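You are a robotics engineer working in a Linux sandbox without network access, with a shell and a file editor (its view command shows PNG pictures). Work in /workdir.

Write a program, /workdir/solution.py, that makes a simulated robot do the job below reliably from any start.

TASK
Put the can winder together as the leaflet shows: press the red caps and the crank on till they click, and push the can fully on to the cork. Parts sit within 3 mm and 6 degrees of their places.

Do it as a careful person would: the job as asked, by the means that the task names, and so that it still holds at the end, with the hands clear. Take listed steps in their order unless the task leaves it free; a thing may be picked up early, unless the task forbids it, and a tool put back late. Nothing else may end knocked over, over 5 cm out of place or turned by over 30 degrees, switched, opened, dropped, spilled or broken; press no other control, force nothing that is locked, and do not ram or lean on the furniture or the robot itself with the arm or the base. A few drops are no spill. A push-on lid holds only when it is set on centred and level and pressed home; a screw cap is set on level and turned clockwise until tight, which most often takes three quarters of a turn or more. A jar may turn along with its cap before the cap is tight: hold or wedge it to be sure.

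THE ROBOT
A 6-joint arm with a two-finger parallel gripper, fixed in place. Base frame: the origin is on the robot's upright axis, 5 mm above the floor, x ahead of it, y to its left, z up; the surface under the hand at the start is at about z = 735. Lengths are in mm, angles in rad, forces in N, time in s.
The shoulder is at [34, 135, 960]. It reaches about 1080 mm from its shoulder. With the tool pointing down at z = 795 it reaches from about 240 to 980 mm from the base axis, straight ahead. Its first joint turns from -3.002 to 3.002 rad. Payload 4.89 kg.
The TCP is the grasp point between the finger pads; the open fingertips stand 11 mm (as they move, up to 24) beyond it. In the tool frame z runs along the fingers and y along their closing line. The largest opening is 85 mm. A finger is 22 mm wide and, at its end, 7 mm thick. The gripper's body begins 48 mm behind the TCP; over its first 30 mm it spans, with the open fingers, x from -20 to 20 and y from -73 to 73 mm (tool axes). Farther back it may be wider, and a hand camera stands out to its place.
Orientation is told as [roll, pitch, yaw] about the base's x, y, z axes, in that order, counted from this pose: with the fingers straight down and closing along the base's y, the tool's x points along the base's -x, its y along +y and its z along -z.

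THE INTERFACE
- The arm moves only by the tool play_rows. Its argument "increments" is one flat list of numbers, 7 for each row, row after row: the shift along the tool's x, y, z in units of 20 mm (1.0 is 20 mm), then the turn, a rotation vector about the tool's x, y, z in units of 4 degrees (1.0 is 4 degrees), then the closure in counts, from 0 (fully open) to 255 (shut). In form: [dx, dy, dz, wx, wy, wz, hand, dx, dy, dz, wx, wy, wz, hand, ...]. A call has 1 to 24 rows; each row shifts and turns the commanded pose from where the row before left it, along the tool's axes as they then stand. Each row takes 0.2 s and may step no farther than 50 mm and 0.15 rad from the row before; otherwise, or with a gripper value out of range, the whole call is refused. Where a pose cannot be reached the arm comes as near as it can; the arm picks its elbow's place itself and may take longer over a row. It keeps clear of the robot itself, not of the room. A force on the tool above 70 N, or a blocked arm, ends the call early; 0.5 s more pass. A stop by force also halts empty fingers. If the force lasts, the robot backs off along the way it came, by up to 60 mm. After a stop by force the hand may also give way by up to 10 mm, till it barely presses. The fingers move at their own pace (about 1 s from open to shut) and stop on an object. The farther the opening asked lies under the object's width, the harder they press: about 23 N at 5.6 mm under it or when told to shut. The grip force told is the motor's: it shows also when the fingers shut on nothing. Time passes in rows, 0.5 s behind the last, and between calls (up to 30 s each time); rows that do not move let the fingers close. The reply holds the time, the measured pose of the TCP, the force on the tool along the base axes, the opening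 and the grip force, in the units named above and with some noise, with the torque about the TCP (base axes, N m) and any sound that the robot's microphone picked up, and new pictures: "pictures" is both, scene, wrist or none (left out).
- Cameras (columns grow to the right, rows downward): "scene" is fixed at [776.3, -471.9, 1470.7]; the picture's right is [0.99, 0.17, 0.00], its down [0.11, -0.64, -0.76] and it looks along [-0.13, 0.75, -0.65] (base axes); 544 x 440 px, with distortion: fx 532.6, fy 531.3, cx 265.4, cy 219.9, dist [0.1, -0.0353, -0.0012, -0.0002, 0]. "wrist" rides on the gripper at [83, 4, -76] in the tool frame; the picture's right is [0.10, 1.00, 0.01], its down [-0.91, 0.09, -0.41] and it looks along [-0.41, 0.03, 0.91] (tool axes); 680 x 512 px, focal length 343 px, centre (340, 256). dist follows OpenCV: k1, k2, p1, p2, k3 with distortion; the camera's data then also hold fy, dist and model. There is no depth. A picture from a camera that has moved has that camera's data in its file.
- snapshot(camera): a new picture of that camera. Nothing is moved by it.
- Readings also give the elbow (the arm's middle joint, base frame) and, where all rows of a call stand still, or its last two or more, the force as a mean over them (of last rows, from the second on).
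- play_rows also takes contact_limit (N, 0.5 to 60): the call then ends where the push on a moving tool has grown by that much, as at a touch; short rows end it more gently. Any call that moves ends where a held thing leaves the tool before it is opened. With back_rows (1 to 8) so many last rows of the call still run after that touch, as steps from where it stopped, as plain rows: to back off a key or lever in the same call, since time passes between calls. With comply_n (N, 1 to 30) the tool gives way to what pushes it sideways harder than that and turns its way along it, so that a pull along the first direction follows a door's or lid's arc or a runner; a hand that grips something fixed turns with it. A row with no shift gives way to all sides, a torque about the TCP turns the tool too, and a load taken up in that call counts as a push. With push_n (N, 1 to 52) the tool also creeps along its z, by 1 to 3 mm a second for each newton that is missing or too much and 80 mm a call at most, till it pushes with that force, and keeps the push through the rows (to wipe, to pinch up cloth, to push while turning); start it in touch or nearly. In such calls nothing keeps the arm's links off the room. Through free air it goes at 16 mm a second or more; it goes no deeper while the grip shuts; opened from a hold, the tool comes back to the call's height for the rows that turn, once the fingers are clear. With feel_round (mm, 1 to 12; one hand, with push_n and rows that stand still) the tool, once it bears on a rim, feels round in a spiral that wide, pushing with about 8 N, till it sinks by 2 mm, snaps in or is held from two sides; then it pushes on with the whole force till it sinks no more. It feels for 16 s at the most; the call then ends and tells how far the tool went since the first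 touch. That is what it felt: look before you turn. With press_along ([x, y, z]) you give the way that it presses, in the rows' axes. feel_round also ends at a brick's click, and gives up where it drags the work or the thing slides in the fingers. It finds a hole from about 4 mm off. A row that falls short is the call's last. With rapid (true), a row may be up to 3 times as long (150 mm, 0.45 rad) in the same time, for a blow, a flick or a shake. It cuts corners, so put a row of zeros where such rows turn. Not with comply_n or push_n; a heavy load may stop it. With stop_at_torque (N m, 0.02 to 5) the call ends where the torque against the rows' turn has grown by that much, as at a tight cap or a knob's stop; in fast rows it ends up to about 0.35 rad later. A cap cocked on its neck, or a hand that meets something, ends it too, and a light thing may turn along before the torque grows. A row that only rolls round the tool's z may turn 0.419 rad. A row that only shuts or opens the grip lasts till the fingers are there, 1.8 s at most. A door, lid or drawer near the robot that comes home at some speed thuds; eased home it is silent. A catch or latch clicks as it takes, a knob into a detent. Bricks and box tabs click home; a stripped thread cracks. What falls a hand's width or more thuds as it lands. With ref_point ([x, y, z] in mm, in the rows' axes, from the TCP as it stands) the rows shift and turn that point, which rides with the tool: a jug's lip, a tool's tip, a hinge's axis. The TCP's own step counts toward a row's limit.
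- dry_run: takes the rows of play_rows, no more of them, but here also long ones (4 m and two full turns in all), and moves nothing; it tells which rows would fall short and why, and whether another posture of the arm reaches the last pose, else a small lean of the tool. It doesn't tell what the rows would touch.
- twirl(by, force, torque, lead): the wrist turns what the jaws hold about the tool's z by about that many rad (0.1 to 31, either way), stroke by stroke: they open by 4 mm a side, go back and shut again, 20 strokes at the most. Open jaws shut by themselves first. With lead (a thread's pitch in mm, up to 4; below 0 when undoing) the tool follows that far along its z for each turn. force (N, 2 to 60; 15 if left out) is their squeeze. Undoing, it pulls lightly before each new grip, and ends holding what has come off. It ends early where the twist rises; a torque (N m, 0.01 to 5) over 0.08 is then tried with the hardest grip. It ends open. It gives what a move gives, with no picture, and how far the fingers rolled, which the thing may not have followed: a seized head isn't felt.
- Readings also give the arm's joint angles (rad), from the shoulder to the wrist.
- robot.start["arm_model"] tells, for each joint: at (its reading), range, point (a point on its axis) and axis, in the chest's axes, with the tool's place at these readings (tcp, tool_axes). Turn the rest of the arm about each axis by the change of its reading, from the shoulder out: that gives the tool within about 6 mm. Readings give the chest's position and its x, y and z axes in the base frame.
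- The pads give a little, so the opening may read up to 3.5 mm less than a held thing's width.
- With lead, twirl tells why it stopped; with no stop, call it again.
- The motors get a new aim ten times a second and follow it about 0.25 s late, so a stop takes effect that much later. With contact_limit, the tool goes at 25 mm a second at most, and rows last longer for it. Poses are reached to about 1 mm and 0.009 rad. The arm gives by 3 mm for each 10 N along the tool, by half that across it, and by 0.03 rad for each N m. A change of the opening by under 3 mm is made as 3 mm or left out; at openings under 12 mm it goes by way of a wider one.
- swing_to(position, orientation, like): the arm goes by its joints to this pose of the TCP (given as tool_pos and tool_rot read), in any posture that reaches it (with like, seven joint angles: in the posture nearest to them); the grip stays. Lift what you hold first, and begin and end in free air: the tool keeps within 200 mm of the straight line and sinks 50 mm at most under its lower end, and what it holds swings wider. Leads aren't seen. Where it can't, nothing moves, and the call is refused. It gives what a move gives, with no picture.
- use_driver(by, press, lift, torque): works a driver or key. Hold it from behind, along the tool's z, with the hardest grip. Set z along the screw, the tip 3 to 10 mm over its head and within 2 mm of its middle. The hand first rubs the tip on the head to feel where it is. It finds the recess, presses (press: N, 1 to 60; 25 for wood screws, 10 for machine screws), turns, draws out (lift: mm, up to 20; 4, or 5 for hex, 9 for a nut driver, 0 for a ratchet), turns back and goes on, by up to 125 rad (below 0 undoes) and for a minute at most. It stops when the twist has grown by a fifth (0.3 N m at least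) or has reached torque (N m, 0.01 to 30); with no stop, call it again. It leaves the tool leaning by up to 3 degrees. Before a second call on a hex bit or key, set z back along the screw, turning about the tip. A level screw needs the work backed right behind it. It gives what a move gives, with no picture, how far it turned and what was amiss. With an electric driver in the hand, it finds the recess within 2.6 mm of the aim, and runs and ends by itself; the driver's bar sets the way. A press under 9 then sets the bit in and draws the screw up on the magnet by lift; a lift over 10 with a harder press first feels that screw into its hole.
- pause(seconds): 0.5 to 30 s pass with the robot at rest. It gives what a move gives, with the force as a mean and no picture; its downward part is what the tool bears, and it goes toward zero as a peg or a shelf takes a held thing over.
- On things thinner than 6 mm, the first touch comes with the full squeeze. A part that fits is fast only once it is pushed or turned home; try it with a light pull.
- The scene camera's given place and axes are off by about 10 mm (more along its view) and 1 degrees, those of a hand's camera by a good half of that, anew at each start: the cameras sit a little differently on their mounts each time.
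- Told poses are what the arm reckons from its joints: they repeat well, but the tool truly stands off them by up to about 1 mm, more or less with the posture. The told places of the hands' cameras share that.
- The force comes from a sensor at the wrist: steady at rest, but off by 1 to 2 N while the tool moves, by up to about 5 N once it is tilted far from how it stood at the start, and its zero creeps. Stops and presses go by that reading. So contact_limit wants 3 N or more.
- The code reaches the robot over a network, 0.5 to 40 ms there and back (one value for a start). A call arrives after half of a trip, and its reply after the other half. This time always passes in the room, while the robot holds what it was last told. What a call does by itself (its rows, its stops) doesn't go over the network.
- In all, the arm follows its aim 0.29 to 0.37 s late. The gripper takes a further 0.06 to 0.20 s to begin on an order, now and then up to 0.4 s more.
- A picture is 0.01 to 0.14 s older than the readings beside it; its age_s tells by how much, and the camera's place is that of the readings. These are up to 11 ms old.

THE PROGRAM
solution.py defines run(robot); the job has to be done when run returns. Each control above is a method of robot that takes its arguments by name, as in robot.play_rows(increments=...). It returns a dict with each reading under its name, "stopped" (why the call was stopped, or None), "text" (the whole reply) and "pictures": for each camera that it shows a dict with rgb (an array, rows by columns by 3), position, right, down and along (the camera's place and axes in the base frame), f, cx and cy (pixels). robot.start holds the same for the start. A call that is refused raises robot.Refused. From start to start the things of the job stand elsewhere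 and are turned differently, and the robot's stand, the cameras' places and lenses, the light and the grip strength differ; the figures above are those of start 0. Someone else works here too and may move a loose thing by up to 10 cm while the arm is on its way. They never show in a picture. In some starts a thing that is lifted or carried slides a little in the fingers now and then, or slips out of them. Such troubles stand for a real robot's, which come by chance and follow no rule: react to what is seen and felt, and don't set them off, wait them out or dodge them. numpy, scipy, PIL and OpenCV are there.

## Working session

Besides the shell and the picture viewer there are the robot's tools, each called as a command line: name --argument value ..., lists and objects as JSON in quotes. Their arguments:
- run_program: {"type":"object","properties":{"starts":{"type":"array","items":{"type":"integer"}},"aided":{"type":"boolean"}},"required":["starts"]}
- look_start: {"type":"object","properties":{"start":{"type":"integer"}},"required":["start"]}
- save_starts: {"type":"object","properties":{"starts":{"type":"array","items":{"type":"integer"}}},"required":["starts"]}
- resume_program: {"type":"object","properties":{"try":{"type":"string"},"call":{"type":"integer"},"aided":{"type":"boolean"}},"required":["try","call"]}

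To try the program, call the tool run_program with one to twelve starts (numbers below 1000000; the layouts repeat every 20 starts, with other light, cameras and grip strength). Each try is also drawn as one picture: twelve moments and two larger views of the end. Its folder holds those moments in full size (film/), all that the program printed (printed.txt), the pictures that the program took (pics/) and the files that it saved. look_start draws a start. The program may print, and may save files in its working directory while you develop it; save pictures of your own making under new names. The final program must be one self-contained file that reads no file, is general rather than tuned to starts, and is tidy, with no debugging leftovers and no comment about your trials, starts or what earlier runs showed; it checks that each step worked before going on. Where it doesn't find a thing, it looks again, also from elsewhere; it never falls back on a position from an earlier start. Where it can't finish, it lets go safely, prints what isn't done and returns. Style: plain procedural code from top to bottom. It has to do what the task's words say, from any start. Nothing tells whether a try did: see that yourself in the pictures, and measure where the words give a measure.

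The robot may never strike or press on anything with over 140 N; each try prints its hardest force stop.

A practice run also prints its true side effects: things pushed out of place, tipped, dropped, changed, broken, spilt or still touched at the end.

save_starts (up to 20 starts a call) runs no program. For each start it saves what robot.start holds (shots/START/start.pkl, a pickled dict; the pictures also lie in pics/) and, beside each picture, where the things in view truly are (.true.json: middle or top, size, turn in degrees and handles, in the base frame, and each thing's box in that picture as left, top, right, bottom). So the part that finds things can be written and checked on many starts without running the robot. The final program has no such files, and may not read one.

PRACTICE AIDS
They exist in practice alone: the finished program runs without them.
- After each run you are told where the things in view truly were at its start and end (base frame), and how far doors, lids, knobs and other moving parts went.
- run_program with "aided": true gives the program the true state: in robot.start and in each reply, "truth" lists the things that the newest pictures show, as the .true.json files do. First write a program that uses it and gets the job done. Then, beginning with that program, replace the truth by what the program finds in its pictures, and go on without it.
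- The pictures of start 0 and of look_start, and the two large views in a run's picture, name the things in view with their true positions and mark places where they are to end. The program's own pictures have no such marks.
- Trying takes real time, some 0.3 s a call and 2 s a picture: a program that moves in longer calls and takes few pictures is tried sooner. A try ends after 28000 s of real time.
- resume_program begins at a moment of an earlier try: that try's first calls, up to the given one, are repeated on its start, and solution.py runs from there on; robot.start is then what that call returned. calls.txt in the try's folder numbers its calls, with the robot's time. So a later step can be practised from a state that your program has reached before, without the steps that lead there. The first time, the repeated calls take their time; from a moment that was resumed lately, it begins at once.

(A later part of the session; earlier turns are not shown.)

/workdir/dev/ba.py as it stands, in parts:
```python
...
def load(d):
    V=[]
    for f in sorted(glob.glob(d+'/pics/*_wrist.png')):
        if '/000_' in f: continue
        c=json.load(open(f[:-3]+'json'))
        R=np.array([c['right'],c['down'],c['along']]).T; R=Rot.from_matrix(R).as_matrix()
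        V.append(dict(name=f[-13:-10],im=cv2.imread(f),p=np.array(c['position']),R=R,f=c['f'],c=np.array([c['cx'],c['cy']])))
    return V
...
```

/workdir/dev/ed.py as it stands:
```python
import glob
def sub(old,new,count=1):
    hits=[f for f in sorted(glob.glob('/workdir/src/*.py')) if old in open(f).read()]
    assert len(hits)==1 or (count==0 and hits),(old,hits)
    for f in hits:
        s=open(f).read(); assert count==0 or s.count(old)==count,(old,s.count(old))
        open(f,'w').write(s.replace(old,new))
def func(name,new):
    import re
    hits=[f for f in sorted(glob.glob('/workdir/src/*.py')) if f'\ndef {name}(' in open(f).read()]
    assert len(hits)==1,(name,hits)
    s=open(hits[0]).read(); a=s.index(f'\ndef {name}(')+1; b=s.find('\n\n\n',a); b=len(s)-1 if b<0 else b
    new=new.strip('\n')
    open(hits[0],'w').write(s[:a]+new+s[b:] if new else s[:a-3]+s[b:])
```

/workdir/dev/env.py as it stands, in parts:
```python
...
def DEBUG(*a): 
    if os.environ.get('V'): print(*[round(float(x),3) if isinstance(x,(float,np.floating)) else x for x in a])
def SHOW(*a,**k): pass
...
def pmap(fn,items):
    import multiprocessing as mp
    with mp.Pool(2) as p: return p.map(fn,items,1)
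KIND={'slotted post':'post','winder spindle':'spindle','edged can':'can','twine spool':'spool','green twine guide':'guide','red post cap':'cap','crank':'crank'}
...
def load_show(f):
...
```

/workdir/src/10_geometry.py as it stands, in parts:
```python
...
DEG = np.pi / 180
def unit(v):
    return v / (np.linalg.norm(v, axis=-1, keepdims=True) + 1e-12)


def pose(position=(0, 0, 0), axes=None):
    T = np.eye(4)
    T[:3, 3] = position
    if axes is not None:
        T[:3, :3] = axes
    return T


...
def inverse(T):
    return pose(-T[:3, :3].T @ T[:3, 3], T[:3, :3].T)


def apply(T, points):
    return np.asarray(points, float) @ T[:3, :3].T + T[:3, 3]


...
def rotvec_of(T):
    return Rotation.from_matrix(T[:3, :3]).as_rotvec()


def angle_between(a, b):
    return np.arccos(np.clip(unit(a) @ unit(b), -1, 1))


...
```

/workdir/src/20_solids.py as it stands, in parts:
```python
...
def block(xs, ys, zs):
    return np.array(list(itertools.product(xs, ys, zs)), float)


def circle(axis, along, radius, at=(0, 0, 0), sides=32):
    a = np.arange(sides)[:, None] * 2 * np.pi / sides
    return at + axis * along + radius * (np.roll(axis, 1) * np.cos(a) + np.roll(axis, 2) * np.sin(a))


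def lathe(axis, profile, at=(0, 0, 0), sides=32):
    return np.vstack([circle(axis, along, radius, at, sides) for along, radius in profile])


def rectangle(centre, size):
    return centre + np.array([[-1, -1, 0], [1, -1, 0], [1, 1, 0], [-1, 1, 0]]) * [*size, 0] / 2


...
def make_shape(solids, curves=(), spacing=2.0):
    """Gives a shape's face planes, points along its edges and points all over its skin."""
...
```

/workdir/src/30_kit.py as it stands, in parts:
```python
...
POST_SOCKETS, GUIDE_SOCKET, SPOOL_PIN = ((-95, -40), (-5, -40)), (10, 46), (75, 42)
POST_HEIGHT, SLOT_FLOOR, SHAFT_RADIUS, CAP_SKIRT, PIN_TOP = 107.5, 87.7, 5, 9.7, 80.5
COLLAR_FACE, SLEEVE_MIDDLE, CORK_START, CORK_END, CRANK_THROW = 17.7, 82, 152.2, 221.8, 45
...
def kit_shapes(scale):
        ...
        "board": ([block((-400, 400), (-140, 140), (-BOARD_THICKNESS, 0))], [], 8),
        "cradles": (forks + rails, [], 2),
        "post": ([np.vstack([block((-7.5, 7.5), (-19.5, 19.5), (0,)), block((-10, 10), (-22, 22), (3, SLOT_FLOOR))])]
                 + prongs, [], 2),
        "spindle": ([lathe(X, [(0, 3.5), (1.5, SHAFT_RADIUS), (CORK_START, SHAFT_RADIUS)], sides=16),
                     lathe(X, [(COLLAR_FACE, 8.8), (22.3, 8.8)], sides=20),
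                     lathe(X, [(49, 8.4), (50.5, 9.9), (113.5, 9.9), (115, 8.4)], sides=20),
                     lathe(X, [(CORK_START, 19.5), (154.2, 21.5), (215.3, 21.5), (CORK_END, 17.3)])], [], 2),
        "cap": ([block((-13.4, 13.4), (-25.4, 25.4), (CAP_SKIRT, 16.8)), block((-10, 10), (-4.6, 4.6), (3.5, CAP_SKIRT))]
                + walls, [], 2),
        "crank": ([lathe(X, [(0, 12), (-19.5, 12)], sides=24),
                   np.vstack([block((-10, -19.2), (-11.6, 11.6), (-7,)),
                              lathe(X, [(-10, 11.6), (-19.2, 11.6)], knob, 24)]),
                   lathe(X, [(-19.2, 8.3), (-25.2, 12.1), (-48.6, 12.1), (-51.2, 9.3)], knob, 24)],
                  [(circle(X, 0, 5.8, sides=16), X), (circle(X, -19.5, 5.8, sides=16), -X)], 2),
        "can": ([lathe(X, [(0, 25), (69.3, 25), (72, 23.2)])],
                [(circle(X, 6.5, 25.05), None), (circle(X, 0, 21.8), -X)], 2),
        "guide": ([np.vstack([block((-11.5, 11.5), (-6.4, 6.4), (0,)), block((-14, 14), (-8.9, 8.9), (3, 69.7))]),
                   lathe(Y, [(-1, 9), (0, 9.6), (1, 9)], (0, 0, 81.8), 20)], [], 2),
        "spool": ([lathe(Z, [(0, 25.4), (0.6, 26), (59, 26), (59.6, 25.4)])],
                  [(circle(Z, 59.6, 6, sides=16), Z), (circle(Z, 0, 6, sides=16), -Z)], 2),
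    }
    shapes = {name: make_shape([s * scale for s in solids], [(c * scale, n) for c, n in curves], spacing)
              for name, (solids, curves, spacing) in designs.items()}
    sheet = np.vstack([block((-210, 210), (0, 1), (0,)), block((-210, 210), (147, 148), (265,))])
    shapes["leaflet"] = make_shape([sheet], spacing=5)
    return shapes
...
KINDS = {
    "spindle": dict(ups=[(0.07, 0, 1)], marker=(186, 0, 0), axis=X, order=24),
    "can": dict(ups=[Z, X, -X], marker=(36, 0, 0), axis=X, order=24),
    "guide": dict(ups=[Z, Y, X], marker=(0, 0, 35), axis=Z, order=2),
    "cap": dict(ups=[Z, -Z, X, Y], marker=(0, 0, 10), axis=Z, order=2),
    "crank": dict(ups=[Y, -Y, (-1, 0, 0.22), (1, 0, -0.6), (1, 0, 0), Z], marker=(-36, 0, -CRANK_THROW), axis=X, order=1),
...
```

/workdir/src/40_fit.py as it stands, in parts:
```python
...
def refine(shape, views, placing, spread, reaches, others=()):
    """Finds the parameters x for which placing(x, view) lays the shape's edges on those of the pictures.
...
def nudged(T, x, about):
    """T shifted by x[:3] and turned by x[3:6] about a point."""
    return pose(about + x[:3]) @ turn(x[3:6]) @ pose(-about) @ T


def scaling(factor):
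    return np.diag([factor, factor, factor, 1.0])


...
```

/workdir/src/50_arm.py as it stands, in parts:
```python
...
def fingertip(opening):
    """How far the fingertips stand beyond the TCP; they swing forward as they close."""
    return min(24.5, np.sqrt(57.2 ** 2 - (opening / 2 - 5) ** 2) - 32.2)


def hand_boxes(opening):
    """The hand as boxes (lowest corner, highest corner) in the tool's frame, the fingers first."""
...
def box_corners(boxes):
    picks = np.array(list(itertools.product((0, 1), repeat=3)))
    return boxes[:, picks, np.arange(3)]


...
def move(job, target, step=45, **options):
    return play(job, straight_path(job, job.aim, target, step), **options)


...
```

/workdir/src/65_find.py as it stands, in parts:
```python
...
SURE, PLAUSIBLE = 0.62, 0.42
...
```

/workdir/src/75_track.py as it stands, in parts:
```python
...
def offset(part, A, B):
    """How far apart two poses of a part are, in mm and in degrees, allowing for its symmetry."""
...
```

View /workdir/view/a.png

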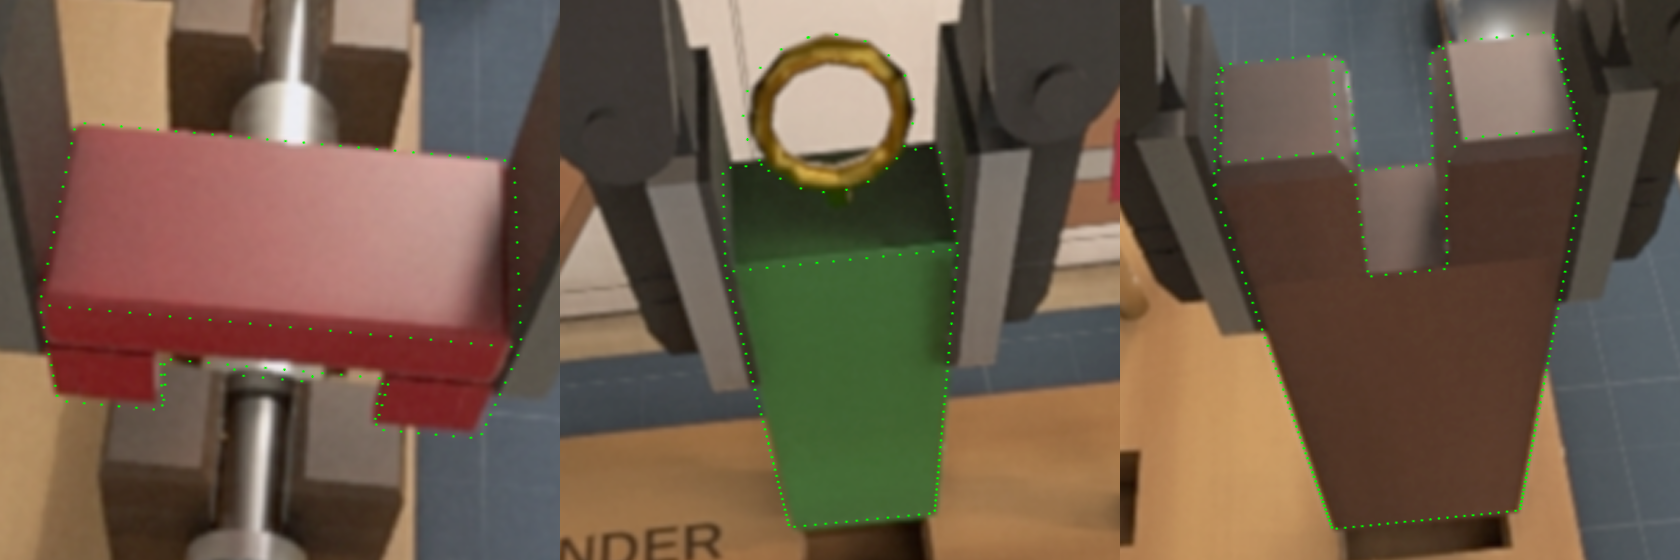

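```bash
cd /workdir/dev && cat > t.py <<'EOF'
from ed import *
func('track_hold','''
def halved(view):
    tones, frame = cv2.pyrDown(view["tones"]), view["frame"][::2, ::2]
    return dict(camera=view["camera"], f=view["f"] / 2, centre=view["centre"] / 2, clear=frame, tones=tones)


def fit_hold(job, views):
    """The held part's pose in the hand and how well it fits. The part may have slid down or swung between the pads.

    Only edges that lie on the same pixels in all the views count, as those of the background move. The part's
    size is left a little free, because rounded edges make it look smaller."""
    part, tool, opening = job.held, views[-1]["tool"], views[-1]["opening"]
    view = dict(halved(views[-1]), layers=[halved(view) for view in views])
    fingers = [(make_shape(list(box_corners(hand_boxes(opening + 2)[:8])), spacing=50), tool)]
    to_camera, pads, middle = inverse(view["camera"]) @ tool, Z * (fingertip(opening) - 10), part.shape["middle"]
    downs = unit(np.array([job.down_at_grip, -tool[2, :3]]) * [1, 0, 1])
    down = unit(downs.sum(0))
    directions = np.array([down, np.cross(Y, down), Y])
    spread = (2, 0.4 + 1.5 * angle_between(*downs), 0.5, 0.01, 0.3 / part.shape["radius"], 0.01, 0.02)

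    def slid(hold, x):
        return nudged(hold, np.r_[x[:3] @ directions, x[3:6]], pads)

    def fit_from(hold):
        x, quality = refine(part.shape, [view], lambda x, _: to_camera @ slid(hold, x) @ pose(-x[6] * middle) @ scaling(1 + x[6]),
                            spread, (5, 3, 2), fingers)
        return quality - 0.02 * np.sqrt(sum(offset(part, slid(hold, x), job.hold))), quality, slid(hold, x)

    fits = []
    for slides, swings in (((0, -3, 3, 6, 9, 12), (0, -3, 3, -6, 6)), ((0, 4, 8, 12, 16, 20), np.r_[-45:-8:4, 9:46:4])):
        if not fits or max(fit[1] for fit in fits) < SURE:
            fits += [fit_from(slid(job.hold, np.array([slide, 0, 0, 0, swing * DEG, 0]))) for slide in slides for swing in swings]
    _, quality, hold = max(fits, key=lambda fit: fit[0])
    DEBUG('hold', fits[0][1], quality, apply(hold, middle) - apply(job.hold, middle), rotvec_of(hold @ inverse(job.hold)) / DEG)
    SHOW(job, [dict(views[-1], clear=views[-1]['frame'])], job.held, tool @ hold, views)
    return hold, quality
''')
EOF
python3 t.py; cat > t_hold.py <<'EOF'
from env import *
NAMES={v:k for k,v in KIND.items()}
def one(f):
    job,V,p,T,tr=load_show(f); tr=tr['things'] if isinstance(tr,dict) else tr
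    tool=V[-1]['tool']; H=job.hold; m=apply(tool@H,p.shape['middle']); job.held=p
    job.down_at_grip=-(p.pose@inverse(H))[2,:3]
    c=[t for t in tr or [] if t['name']==NAMES[p.kind]]
    if not c: return None
    t=min(c,key=lambda t:np.linalg.norm(t['centre']-m)); out=[]; t0=time.time()
    for sl,sw in((0,0),(5,0),(4,5),(3,-14)):
        job.hold=nudged(H,np.r_[tool[2,:3]*sl,0,sw*DEG,0],Z*12)
        h,q=fit_hold(job,V); e=(apply(tool@h,p.shape['middle'])-t['centre'])@tool[:3,:3]
        out.append([e[0],e[2],rotvec_of(h@inverse(H))[1]/DEG,q])
    return f,p.kind,np.array(out),(time.time()-t0)/4
F=[];last=None
for f in sorted(sum((glob.glob(f'/workdir/runs/{a}*/h*.pkl') for a in sys.argv[1:]),[])):
    D=pickle.load(open(f,'rb')); key=(f.split('/')[-2],tuple(D['things'][D['part']][1][:3,3].round()))
    if key!=last: F.append(f)
    last=key
R=[r for r in pmap(one,F) if r]
for k in KINDS:
    A=np.array([r[2] for r in R if r[1]==k]); print(k,len(A),'mean',A[:,0].mean(0),'sd',A[:,0].std(0),'minq %.2f'%A[:,0,3].min(),'%.1fs'%np.mean([r[3] for r in R if r[1]==k]))
for f,k,A,_ in R:
    bad=(abs(A[:,:3])>[1.5,2,3]).any(1)
    if bad.any(): print(f[14:],[(int(i),A[i].round(1).tolist()) for i in np.flatnonzero(bad)])
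EOF
python3 t_hold.py 012
```

```text
spindle 6 mean [-0.05 -0.21  0.51  0.81] sd [0.25 0.45 1.12 0.03] minq 0.78 0.3s
can 5 mean [-0.85 -0.1   0.    0.77] sd [0.66 0.53 0.01 0.03] minq 0.75 0.3s
guide 4 mean [0.16 0.84 1.49 0.65] sd [0.11 0.73 1.47 0.04] minq 0.60 0.3s
cap 15 mean [-0.38  0.53  1.03  0.7 ] sd [0.84 1.04 1.79 0.04] minq 0.62 0.3s
crank 5 mean [ 0.05 -0.46  0.    0.7 ] sd [0.2  0.44 0.01 0.04] minq 0.65 0.4s
spool 4 mean [-0.66  0.98 -0.    0.78] sd [0.35 0.65 0.03 0.03] minq 0.74 0.3s
post 12 mean [ 0.14 -0.12  0.25  0.71] sd [0.31 0.4  0.82 0.04] minq 0.66 0.3s
012_start0/h003_post.pkl [(2, [1.7, -0.8, 1.9, 0.7]), (3, [-0.8, 4.2, -0.9, 0.6])]
012_start0/h009_post.pkl [(2, [1.7, -0.9, 1.9, 0.7])]
012_start0/h015_spindle.pkl [(3, [-0.8, -7.8, -8.0, 0.6])]
012_start0/h021_cap.pkl [(0, [0.4, -1.0, 3.1, 0.7]), (1, [0.2, -0.7, 3.1, 0.7]), (2, [0.6, -1.0, 4.9, 0.7]), (3, [-0.3, -0.1, 3.0, 0.7])]
012_start1/h009_post.pkl [(3, [3.4, -1.1, -8.0, 0.6])]
012_start1/h015_spindle.pkl [(2, [0.5, -4.2, -1.0, 0.7]), (3, [-0.9, -8.4, -8.0, 0.7])]
012_start1/h021_cap.pkl [(0, [-0.4, 0.0, 3.0, 0.7]), (1, [-0.6, 0.1, 3.0, 0.7]), (3, [-1.5, 2.1, -14.0, 0.7])]
012_start1/h029_cap.pkl [(0, [-0.9, 0.9, 3.0, 0.8]), (1, [-1.2, 1.3, 3.0, 0.8]), (2, [-0.6, 0.6, 4.9, 0.7]), (3, [-1.9, 2.9, -14.0, 0.7])]
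012_start1/h035_cap.pkl [(0, [-0.5, -0.8, 3.0, 0.7]), (1, [-0.8, -0.4, 3.0, 0.7]), (3, [-1.5, 1.1, -14.0, 0.6])]
012_start1/h060_spool.pkl [(3, [-1.5, 1.3, -1.0, 0.8])]
012_start2/h015_spindle.pkl [(1, [1.6, -2.7, 0.0, 0.8]), (3, [-0.4, -2.6, -1.0, 0.7])]
012_start2/h027_cap.pkl [(2, [-0.1, 0.7, 5.0, 0.7])]
012_start2/h039_can.pkl [(0, [-1.8, 0.6, -0.0, 0.8]), (1, [-1.7, 0.5, -0.0, 0.7]), (3, [-2.1, 1.3, -1.0, 0.7])]
012_start2/h045_guide.pkl [(3, [-1.1, 3.4, 3.0, 0.8])]
012_start5/h009_post.pkl [(1, [-1.3, 2.3, 0.0, 0.7]), (2, [-1.1, 2.6, 2.0, 0.7]), (3, [-0.4, 1.4, -8.0, 0.6])]
012_start5/h015_spindle.pkl [(3, [-0.5, -8.0, -8.0, 0.6])]
012_start5/h021_cap.pkl [(1, [0.5, -0.4, 3.0, 0.7]), (3, [-2.6, 4.9, -8.0, 0.6])]
012_start5/h032_cap.pkl [(3, [-1.0, 1.3, 3.0, 0.6])]
012_start5/h050_guide.pkl [(3, [-1.2, 2.1, 3.0, 0.7])]
012_start6/h015_spindle.pkl [(0, [-0.4, -0.9, 3.0, 0.8]), (1, [-0.6, -0.5, 3.0, 0.8]), (2, [-0.1, -0.8, 5.0, 0.8]), (3, [-1.8, 0.4, 3.0, 0.8])]
012_start6/h021_cap.pkl [(0, [-3.0, 3.6, -2.9, 0.8]), (1, [-2.0, 2.3, -3.0, 0.8]), (2, [-2.0, 2.7, -1.0, 0.8]), (3, [-2.9, 3.1, -0.9, 0.6])]
012_start6/h040_can.pkl [(1, [0.1, -2.1, 0.0, 0.8])]
012_start9/h003_post.pkl [(3, [-2.0, 1.8, -1.0, 0.6])]
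012_start9/h014_post.pkl [(2, [1.5, -0.7, 1.9, 0.7]), (3, [-1.0, 4.7, -1.0, 0.6])]
012_start9/h020_spindle.pkl [(3, [-1.6, 1.5, -1.0, 0.7])]
012_start9/h026_cap.pkl [(0, [0.5, 0.1, 3.0, 0.7]), (1, [0.3, 0.2, 3.1, 0.7]), (3, [-0.2, 0.8, 3.0, 0.7])]
012_start9/h034_cap.pkl [(0, [-0.4, 0.1, 3.0, 0.7]), (1, [-0.7, 0.5, 3.0, 0.7]), (3, [-1.2, 1.0, 3.0, 0.7])]
012_start9/h046_can.pkl [(1, [1.5, -2.0, 3.0, 0.7]), (2, [1.5, -1.8, 2.0, 0.7])]
012_start9/h063_spool.pkl [(3, [-1.5, 2.2, 3.0, 0.7])]
```

```bash
cd /workdir/dev && cat > t.py <<'EOF'
from ed import *
sub("0.3 / part.shape[\"radius\"]","0.025")
sub('''def circle(axis''','''def bevelled(xs, ys, zs, bevel):
    spans = np.sort([xs, ys, zs])
    return np.vstack([block(*(spans + np.outer(1 - axis, (bevel, -bevel)))) for axis in (X, Y, Z)])


def circle(axis''')
sub('''        "cap": ([block((-13.4, 13.4), (-25.4, 25.4), (CAP_SKIRT, 16.8)), block((-10, 10), (-4.6, 4.6), (3.5, CAP_SKIRT))]
                + walls, [], 2),
''','''        "cap": ([bevelled((-13.4, 13.4), (-25.4, 25.4), (CAP_SKIRT, CAP_TOP), 0.7),
                 block((-9, 9), (-4.6, 4.6), (4, CAP_SKIRT))] + walls, [(rectangle(Z * CAP_TOP, (25.6, 49.4)), Z)], 2),
''')
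sub("POST_HEIGHT, SLOT_FLOOR, SHAFT_RADIUS, CAP_SKIRT, PIN_TOP = 107.5, 87.7, 5, 9.7, 80.5","POST_HEIGHT, SLOT_FLOOR, SHAFT_RADIUS, CAP_SKIRT, CAP_TOP, PIN_TOP = 107.5, 87.7, 5, 9.9, 16.9, 80.5")
sub('''                   lathe(Y, [(-1, 9), (0, 9.6), (1, 9)], (0, 0, 81.8), 20)], [], 2),''','''                   lathe(Y, [(-1, 8.8), (0, 9.4), (1, 8.8)], (0, 0, 81.8), 20)], [], 2),''')
sub('''block((-14, 14), (-8.9, 8.9), (3, 69.7))]),''','''block((-13.8, 13.8), (-8.7, 8.7), (3, 69.7))]),''')
EOF
python3 t.py; sed -i 's/>\[1.5,2,3\]/>[2,2.5,3.5]/; s/(4,5),(3,-14)/(4,4),(3,-10)/' t_hold.py; python3 t_hold.py 012
```

```text
spindle 6 mean [-0.05 -0.18  0.85  0.82] sd [0.25 0.46 1.16 0.02] minq 0.78 0.2s
can 5 mean [-0.84 -0.11  0.04  0.77] sd [0.67 0.53 0.07 0.03] minq 0.75 0.2s
guide 4 mean [0.22 0.94 1.74 0.7 ] sd [0.09 0.61 0.76 0.06] minq 0.67 0.3s
cap 15 mean [-0.45  0.37 -0.31  0.71] sd [0.73 0.89 1.   0.04] minq 0.63 0.3s
crank 5 mean [ 0.05 -0.44  0.04  0.7 ] sd [0.21 0.42 0.16 0.04] minq 0.65 0.3s
spool 4 mean [-0.66  0.98  0.01  0.79] sd [0.35 0.64 0.3  0.02] minq 0.75 0.2s
post 12 mean [ 0.38 -0.27  0.72  0.72] sd [0.43 0.36 0.85 0.04] minq 0.66 0.3s
012_start0/h047_cap.pkl [(3, [-0.8, 1.4, -3.6, 0.7])]
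012_start1/h015_spindle.pkl [(3, [-0.9, -2.3, -3.6, 0.7])]
012_start1/h021_cap.pkl [(3, [-1.0, 0.5, -3.6, 0.7])]
012_start1/h029_cap.pkl [(3, [-1.5, 1.3, -3.6, 0.7])]
012_start1/h035_cap.pkl [(3, [-1.1, -0.4, -3.6, 0.7])]
012_start1/h047_can.pkl [(3, [-0.7, 1.8, -3.9, 0.7])]
012_start2/h015_spindle.pkl [(3, [1.3, -3.4, -3.2, 0.7])]
012_start2/h021_cap.pkl [(3, [-0.2, 0.9, -3.6, 0.7])]
012_start2/h027_cap.pkl [(3, [-0.8, 0.9, -3.9, 0.6])]
012_start2/h039_can.pkl [(3, [-1.7, 1.9, -3.9, 0.7])]
012_start2/h045_guide.pkl [(3, [-0.8, 3.3, 2.3, 0.8])]
012_start2/h052_spool.pkl [(3, [-1.1, 3.9, -2.8, 0.7])]
012_start5/h009_post.pkl [(2, [-1.1, 2.6, 1.1, 0.7]), (3, [-0.7, 1.1, -3.7, 0.7])]
012_start5/h021_cap.pkl [(3, [-1.5, 2.6, -3.9, 0.6])]
012_start5/h032_cap.pkl [(3, [-0.9, 1.1, -4.1, 0.6])]
012_start5/h044_can.pkl [(3, [-1.0, 0.7, -3.8, 0.6])]
012_start6/h003_post.pkl [(3, [-2.1, 0.5, -2.9, 0.6])]
012_start6/h015_spindle.pkl [(2, [-0.2, -1.0, 3.8, 0.8]), (3, [-1.1, -6.4, -3.5, 0.6])]
012_start6/h021_cap.pkl [(0, [-2.6, 2.8, -2.5, 0.8]), (3, [-2.8, 3.0, -3.1, 0.7])]
012_start9/h020_spindle.pkl [(3, [-1.0, -3.1, -3.8, 0.7])]
012_start9/h026_cap.pkl [(3, [-0.1, 0.4, -3.5, 0.7])]
012_start9/h034_cap.pkl [(3, [-1.2, 0.9, -3.8, 0.7])]
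```

```bash
cd /workdir && ls . src dev runs && wc -l src/*.py dev/*.py && cat src/00_head.py src/10_geometry.py src/20_solids.py src/30_kit.py
```

```text
.:
__pycache__
cache
dev
pics
runs
shots
solution.py
src
start0
view

dev:
at.py
ba.py
brief.py
build.sh
ed.py
env.py
lib0.py
lib1.py
m_base.py
m_parts.py
m_parts2.py
model.py
mont.py
mot0.py
survey.py
t.py
t_board.py
t_cal.py
t_col.py
t_find.py
t_hold.py
t_hold0.py
t_plan.py
x_collect.py
x_debug.py
x_exp1.py
x_exp2.py
x_exp3.py

runs:
002_start1
003_start0
004_start13
006_start0
006_start1
006_start10
006_start11
006_start2
006_start3
006_start4
006_start5
006_start6
006_start7
006_start8
006_start9
007_start12
007_start13
007_start14
007_start15
007_start16
007_start17
007_start18
007_start19
007_start23
007_start27
007_start32
007_start38
008_start4
009_start4
010_start4
011_start4
012_start0
012_start1
012_start2
012_start5
012_start6
012_start9
013_start1
014_start9

src:
00_head.py
10_geometry.py
20_solids.py
30_kit.py
40_fit.py
50_arm.py
60_views.py
65_find.py
70_survey.py
75_track.py
80_grips.py
82_handle.py
85_steps.py
90_run.py
    14 src/00_head.py
    51 src/10_geometry.py
    68 src/20_solids.py
    68 src/30_kit.py
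   188 src/40_fit.py
   212 src/50_arm.py
    79 src/60_views.py
   180 src/65_find.py
   116 src/70_survey.py
   110 src/75_track.py
   131 src/80_grips.py
    99 src/82_handle.py
   154 src/85_steps.py
    52 src/90_run.py
    12 dev/at.py
    46 dev/ba.py
    20 dev/brief.py
    14 dev/ed.py
    57 dev/env.py
    44 dev/lib0.py
    97 dev/lib1.py
    14 dev/m_base.py
    51 dev/m_parts.py
    19 dev/m_parts2.py
    57 dev/model.py
    18 dev/mont.py
    51 dev/mot0.py
    17 dev/survey.py
    16 dev/t.py
    11 dev/t_board.py
    11 dev/t_cal.py
    35 dev/t_col.py
    18 dev/t_find.py
    25 dev/t_hold.py
    17 dev/t_hold0.py
    30 dev/t_plan.py
    13 dev/x_collect.py
    54 dev/x_debug.py
    30 dev/x_exp1.py
    30 dev/x_exp2.py
    23 dev/x_exp3.py
  2352 total
"""Puts the can winder together in the leaflet's order: posts, spindle, caps, crank, can, guide, spool.

Everything is found by fitting solid models to the hand camera's pictures. Lengths are in mm.
"""

import itertools
from collections import namedtuple
from types import SimpleNamespace

import cv2
import numpy as np
from scipy.optimize import least_squares
from scipy.spatial import ConvexHull
from scipy.spatial.transform import Rotation


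# ---------------------------------------------------------------- geometry

X, Y, Z = np.eye(3)
DEG = np.pi / 180


def unit(v):
    return v / (np.linalg.norm(v, axis=-1, keepdims=True) + 1e-12)


def pose(position=(0, 0, 0), axes=None):
    T = np.eye(4)
    T[:3, 3] = position
    if axes is not None:
        T[:3, :3] = axes
    return T


def turn(rotvec):
    return pose(axes=cv2.Rodrigues(np.asarray(rotvec, float))[0])


def inverse(T):
    return pose(-T[:3, :3].T @ T[:3, 3], T[:3, :3].T)


def apply(T, points):
    return np.asarray(points, float) @ T[:3, :3].T + T[:3, 3]


def shifted(T, by):
    return pose(T[:3, 3] + by, T[:3, :3])


def rotvec_of(T):
    return Rotation.from_matrix(T[:3, :3]).as_rotvec()


def angle_between(a, b):
    return np.arccos(np.clip(unit(a) @ unit(b), -1, 1))


def heading(v):
    return np.arctan2(v[1], v[0])


def grid(xs, ys):
    x, y = np.meshgrid(xs, ys)
    return np.dstack([x, y, np.zeros(x.shape)])


# ---------------------------------------------------------------- shapes
# A shape is a union of convex solids, plus curves that show on their faces.


def block(xs, ys, zs):
    return np.array(list(itertools.product(xs, ys, zs)), float)


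def bevelled(xs, ys, zs, bevel):
    spans = np.sort([xs, ys, zs])
    return np.vstack([block(*(spans + np.outer(1 - axis, (bevel, -bevel)))) for axis in (X, Y, Z)])


def circle(axis, along, radius, at=(0, 0, 0), sides=32):
    a = np.arange(sides)[:, None] * 2 * np.pi / sides
    return at + axis * along + radius * (np.roll(axis, 1) * np.cos(a) + np.roll(axis, 2) * np.sin(a))


def lathe(axis, profile, at=(0, 0, 0), sides=32):
    return np.vstack([circle(axis, along, radius, at, sides) for along, radius in profile])


def rectangle(centre, size):
    return centre + np.array([[-1, -1, 0], [1, -1, 0], [1, 1, 0], [-1, 1, 0]]) * [*size, 0] / 2


def outside(planes, points):
    """About how far the points lie outside a convex solid."""
    return (points @ planes[:, :3].T + planes[:, 3]).max(-1)


def make_shape(solids, curves=(), spacing=2.0):
    """Gives a shape's face planes, points along its edges and points all over its skin."""
    hulls = [ConvexHull(corners) for corners in solids]
    planes = [np.unique(hull.equations.round(6), axis=0) for hull in hulls]
    edges, skin = [], []
    for k, hull in enumerate(hulls):
        normals = hull.equations[:, :3]
        for i, triangle in enumerate(hull.simplices):
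            corners = hull.points[triangle]
            n = int(np.ptp(corners, axis=0).max() / spacing) + 1
            skin.append(np.array([[a, b, n - a - b] for a in range(n + 1) for b in range(n + 1 - a)]) @ corners / n)
            for opposite, j in enumerate(hull.neighbors[i]):
                if i < j and normals[i] @ normals[j] < 0.9999:
                    a, b = np.delete(corners, opposite, axis=0)
                    edges.append((a, b, normals[i], normals[j], normals[i] @ normals[j] < 0.5, k))
    for loop, normal in curves:
        for a, b in zip(loop, np.roll(loop, 1, axis=0)):
            facing = unit((a + b) / 2 - loop.mean(0)) if normal is None else normal
            edges.append((a, b, facing, facing, True, None))
    samples = []
    for a, b, first, second, sharp, owner in edges:
        length = np.linalg.norm(b - a)
        n = max(1, round(length / spacing))
        points = a + (np.arange(n)[:, None] + 0.5) / n * (b - a)
        for k, solid in enumerate(planes):
            if owner not in (k, None):
                points = points[outside(solid, points) > 0.05]
        samples += [[*p, *unit(b - a), *first, *second, sharp, min(1, length / n / spacing)] for p in points]
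    samples, skin = np.array(samples), np.vstack(skin)
    skin = skin[np.unique(np.round(skin / (2.5 * spacing)), axis=0, return_index=True)[1]]
    corners = np.vstack(solids)
    low, high = corners.min(0), corners.max(0)
    return dict(solids=solids, planes=planes, corners=corners, low=low, high=high, middle=(low + high) / 2,
                radius=np.linalg.norm(high - low) / 2, skin=skin, points=samples[:, :3], tangents=samples[:, 3:6],
                first=samples[:, 6:9], second=samples[:, 9:12], sharp=samples[:, 12] > 0, weights=samples[:, 13])


# ---------------------------------------------------------------- the kit
# Nominal sizes; the kit at hand is measured and they are scaled to it. The base's frame has x along the
# spindle toward the can and z = 0 on the work board. A part's frame is parallel to it once the part is mounted.

SLAB_TOP, SOCKET_FLOOR, BOARD_THICKNESS = 30, 12, 9
POST_SOCKETS, GUIDE_SOCKET, SPOOL_PIN = ((-95, -40), (-5, -40)), (10, 46), (75, 42)
POST_HEIGHT, SLOT_FLOOR, SHAFT_RADIUS, CAP_SKIRT, CAP_TOP, PIN_TOP = 107.5, 87.7, 5, 9.9, 16.9, 80.5
COLLAR_FACE, SLEEVE_MIDDLE, CORK_START, CORK_END, CRANK_THROW = 17.7, 82, 152.2, 221.8, 45
BASE_ON_BOARD, SPINDLE_CRADLE, CAN_CRADLE = (10, 10, 0), (-376.5, -90.5, 25), (249, -85, 25)


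def kit_shapes(scale):
    knob = (0, 0, -CRANK_THROW)
    prongs = [np.vstack([block((-10, 10), (k * 5.4, k * 22), (SLOT_FLOOR, POST_HEIGHT - 2.7)),
                         block((-8.5, 8.5), (k * 6.9, k * 20.5), (POST_HEIGHT,))]) for k in (-1, 1)]
    walls = [block(xs, (k * inner, k * 25.4), (0, CAP_SKIRT)) for k in (-1, 1)
             for xs, inner in (((-13.4, -10.4), 12.8), ((-10.4, 10.4), 22.4), ((10.4, 13.4), 12.8))]
    sockets = [rectangle((*at, SLAB_TOP), (20.7, 44.7)) for at in POST_SOCKETS]
    sockets.append(rectangle((*GUIDE_SOCKET, SLAB_TOP), (28.6, 18.7)))
    forks = [block((x - 4, x + 4), ys, (-25, top)) + SPINDLE_CRADLE
             for x in (37, 133) for ys, top in (((-17, -5.5), 4), ((-5.5, 5.5), -5.5), ((5.5, 17), 4))]
    rails = [block((-20, 20), (k * 17, k * 25), (-25, -18)) + CAN_CRADLE for k in (-1, 1)]
    designs = {
        "base": ([block((-120, 120), (-80, 80), (6.2, SLAB_TOP)),
                  lathe(Z, [(SLAB_TOP, 5), (PIN_TOP - 2, 5), (PIN_TOP, 3.5)], (*SPOOL_PIN, 0), 16)],
                 [(loop, Z) for loop in sockets], 3),
        "board": ([block((-400, 400), (-140, 140), (-BOARD_THICKNESS, 0))], [], 8),
        "cradles": (forks + rails, [], 2),
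        "post": ([np.vstack([block((-7.5, 7.5), (-19.5, 19.5), (0,)), block((-10, 10), (-22, 22), (3, SLOT_FLOOR))])]
                 + prongs, [], 2),
        "spindle": ([lathe(X, [(0, 3.5), (1.5, SHAFT_RADIUS), (CORK_START, SHAFT_RADIUS)], sides=16),
                     lathe(X, [(COLLAR_FACE, 8.8), (22.3, 8.8)], sides=20),
                     lathe(X, [(49, 8.4), (50.5, 9.9), (113.5, 9.9), (115, 8.4)], sides=20),
                     lathe(X, [(CORK_START, 19.5), (154.2, 21.5), (215.3, 21.5), (CORK_END, 17.3)])], [], 2),
        "cap": ([bevelled((-13.4, 13.4), (-25.4, 25.4), (CAP_SKIRT, CAP_TOP), 0.7),
                 block((-9, 9), (-4.6, 4.6), (4, CAP_SKIRT))] + walls, [(rectangle(Z * CAP_TOP, (25.6, 49.4)), Z)], 2),
        "crank": ([lathe(X, [(0, 12), (-19.5, 12)], sides=24),
                   np.vstack([block((-10, -19.2), (-11.6, 11.6), (-7,)),
                              lathe(X, [(-10, 11.6), (-19.2, 11.6)], knob, 24)]),
                   lathe(X, [(-19.2, 8.3), (-25.2, 12.1), (-48.6, 12.1), (-51.2, 9.3)], knob, 24)],
                  [(circle(X, 0, 5.8, sides=16), X), (circle(X, -19.5, 5.8, sides=16), -X)], 2),
        "can": ([lathe(X, [(0, 25), (69.3, 25), (72, 23.2)])],
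                [(circle(X, 6.5, 25.05), None), (circle(X, 0, 21.8), -X)], 2),
        "guide": ([np.vstack([block((-11.5, 11.5), (-6.4, 6.4), (0,)), block((-13.8, 13.8), (-8.7, 8.7), (3, 69.7))]),
                   lathe(Y, [(-1, 8.8), (0, 9.4), (1, 8.8)], (0, 0, 81.8), 20)], [], 2),
        "spool": ([lathe(Z, [(0, 25.4), (0.6, 26), (59, 26), (59.6, 25.4)])],
                  [(circle(Z, 59.6, 6, sides=16), Z), (circle(Z, 0, 6, sides=16), -Z)], 2),
    }
    shapes = {name: make_shape([s * scale for s in solids], [(c * scale, n) for c, n in curves], spacing)
              for name, (solids, curves, spacing) in designs.items()}
    sheet = np.vstack([block((-210, 210), (0, 1), (0,)), block((-210, 210), (147, 148), (265,))])
    shapes["leaflet"] = make_shape([sheet], spacing=5)
    return shapes


# For each kind of part: the directions that point up when it rests (the likeliest first), the middle of
# the piece whose colour gives it away, and the axis and order of its symmetry.
KINDS = {
    "spindle": dict(ups=[(0.07, 0, 1)], marker=(186, 0, 0), axis=X, order=24),
    "can": dict(ups=[Z, X, -X], marker=(36, 0, 0), axis=X, order=24),
    "guide": dict(ups=[Z, Y, X], marker=(0, 0, 35), axis=Z, order=2),
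    "cap": dict(ups=[Z, -Z, X, Y], marker=(0, 0, 10), axis=Z, order=2),
    "crank": dict(ups=[Y, -Y, (-1, 0, 0.22), (1, 0, -0.6), (1, 0, 0), Z], marker=(-36, 0, -CRANK_THROW), axis=X, order=1),
    "spool": dict(ups=[Z, X], marker=(0, 0, 30), axis=Z, order=24),
    "post": dict(ups=[Z, X, Y, -Z], marker=(0, 0, 50), axis=Z, order=2),
}
```

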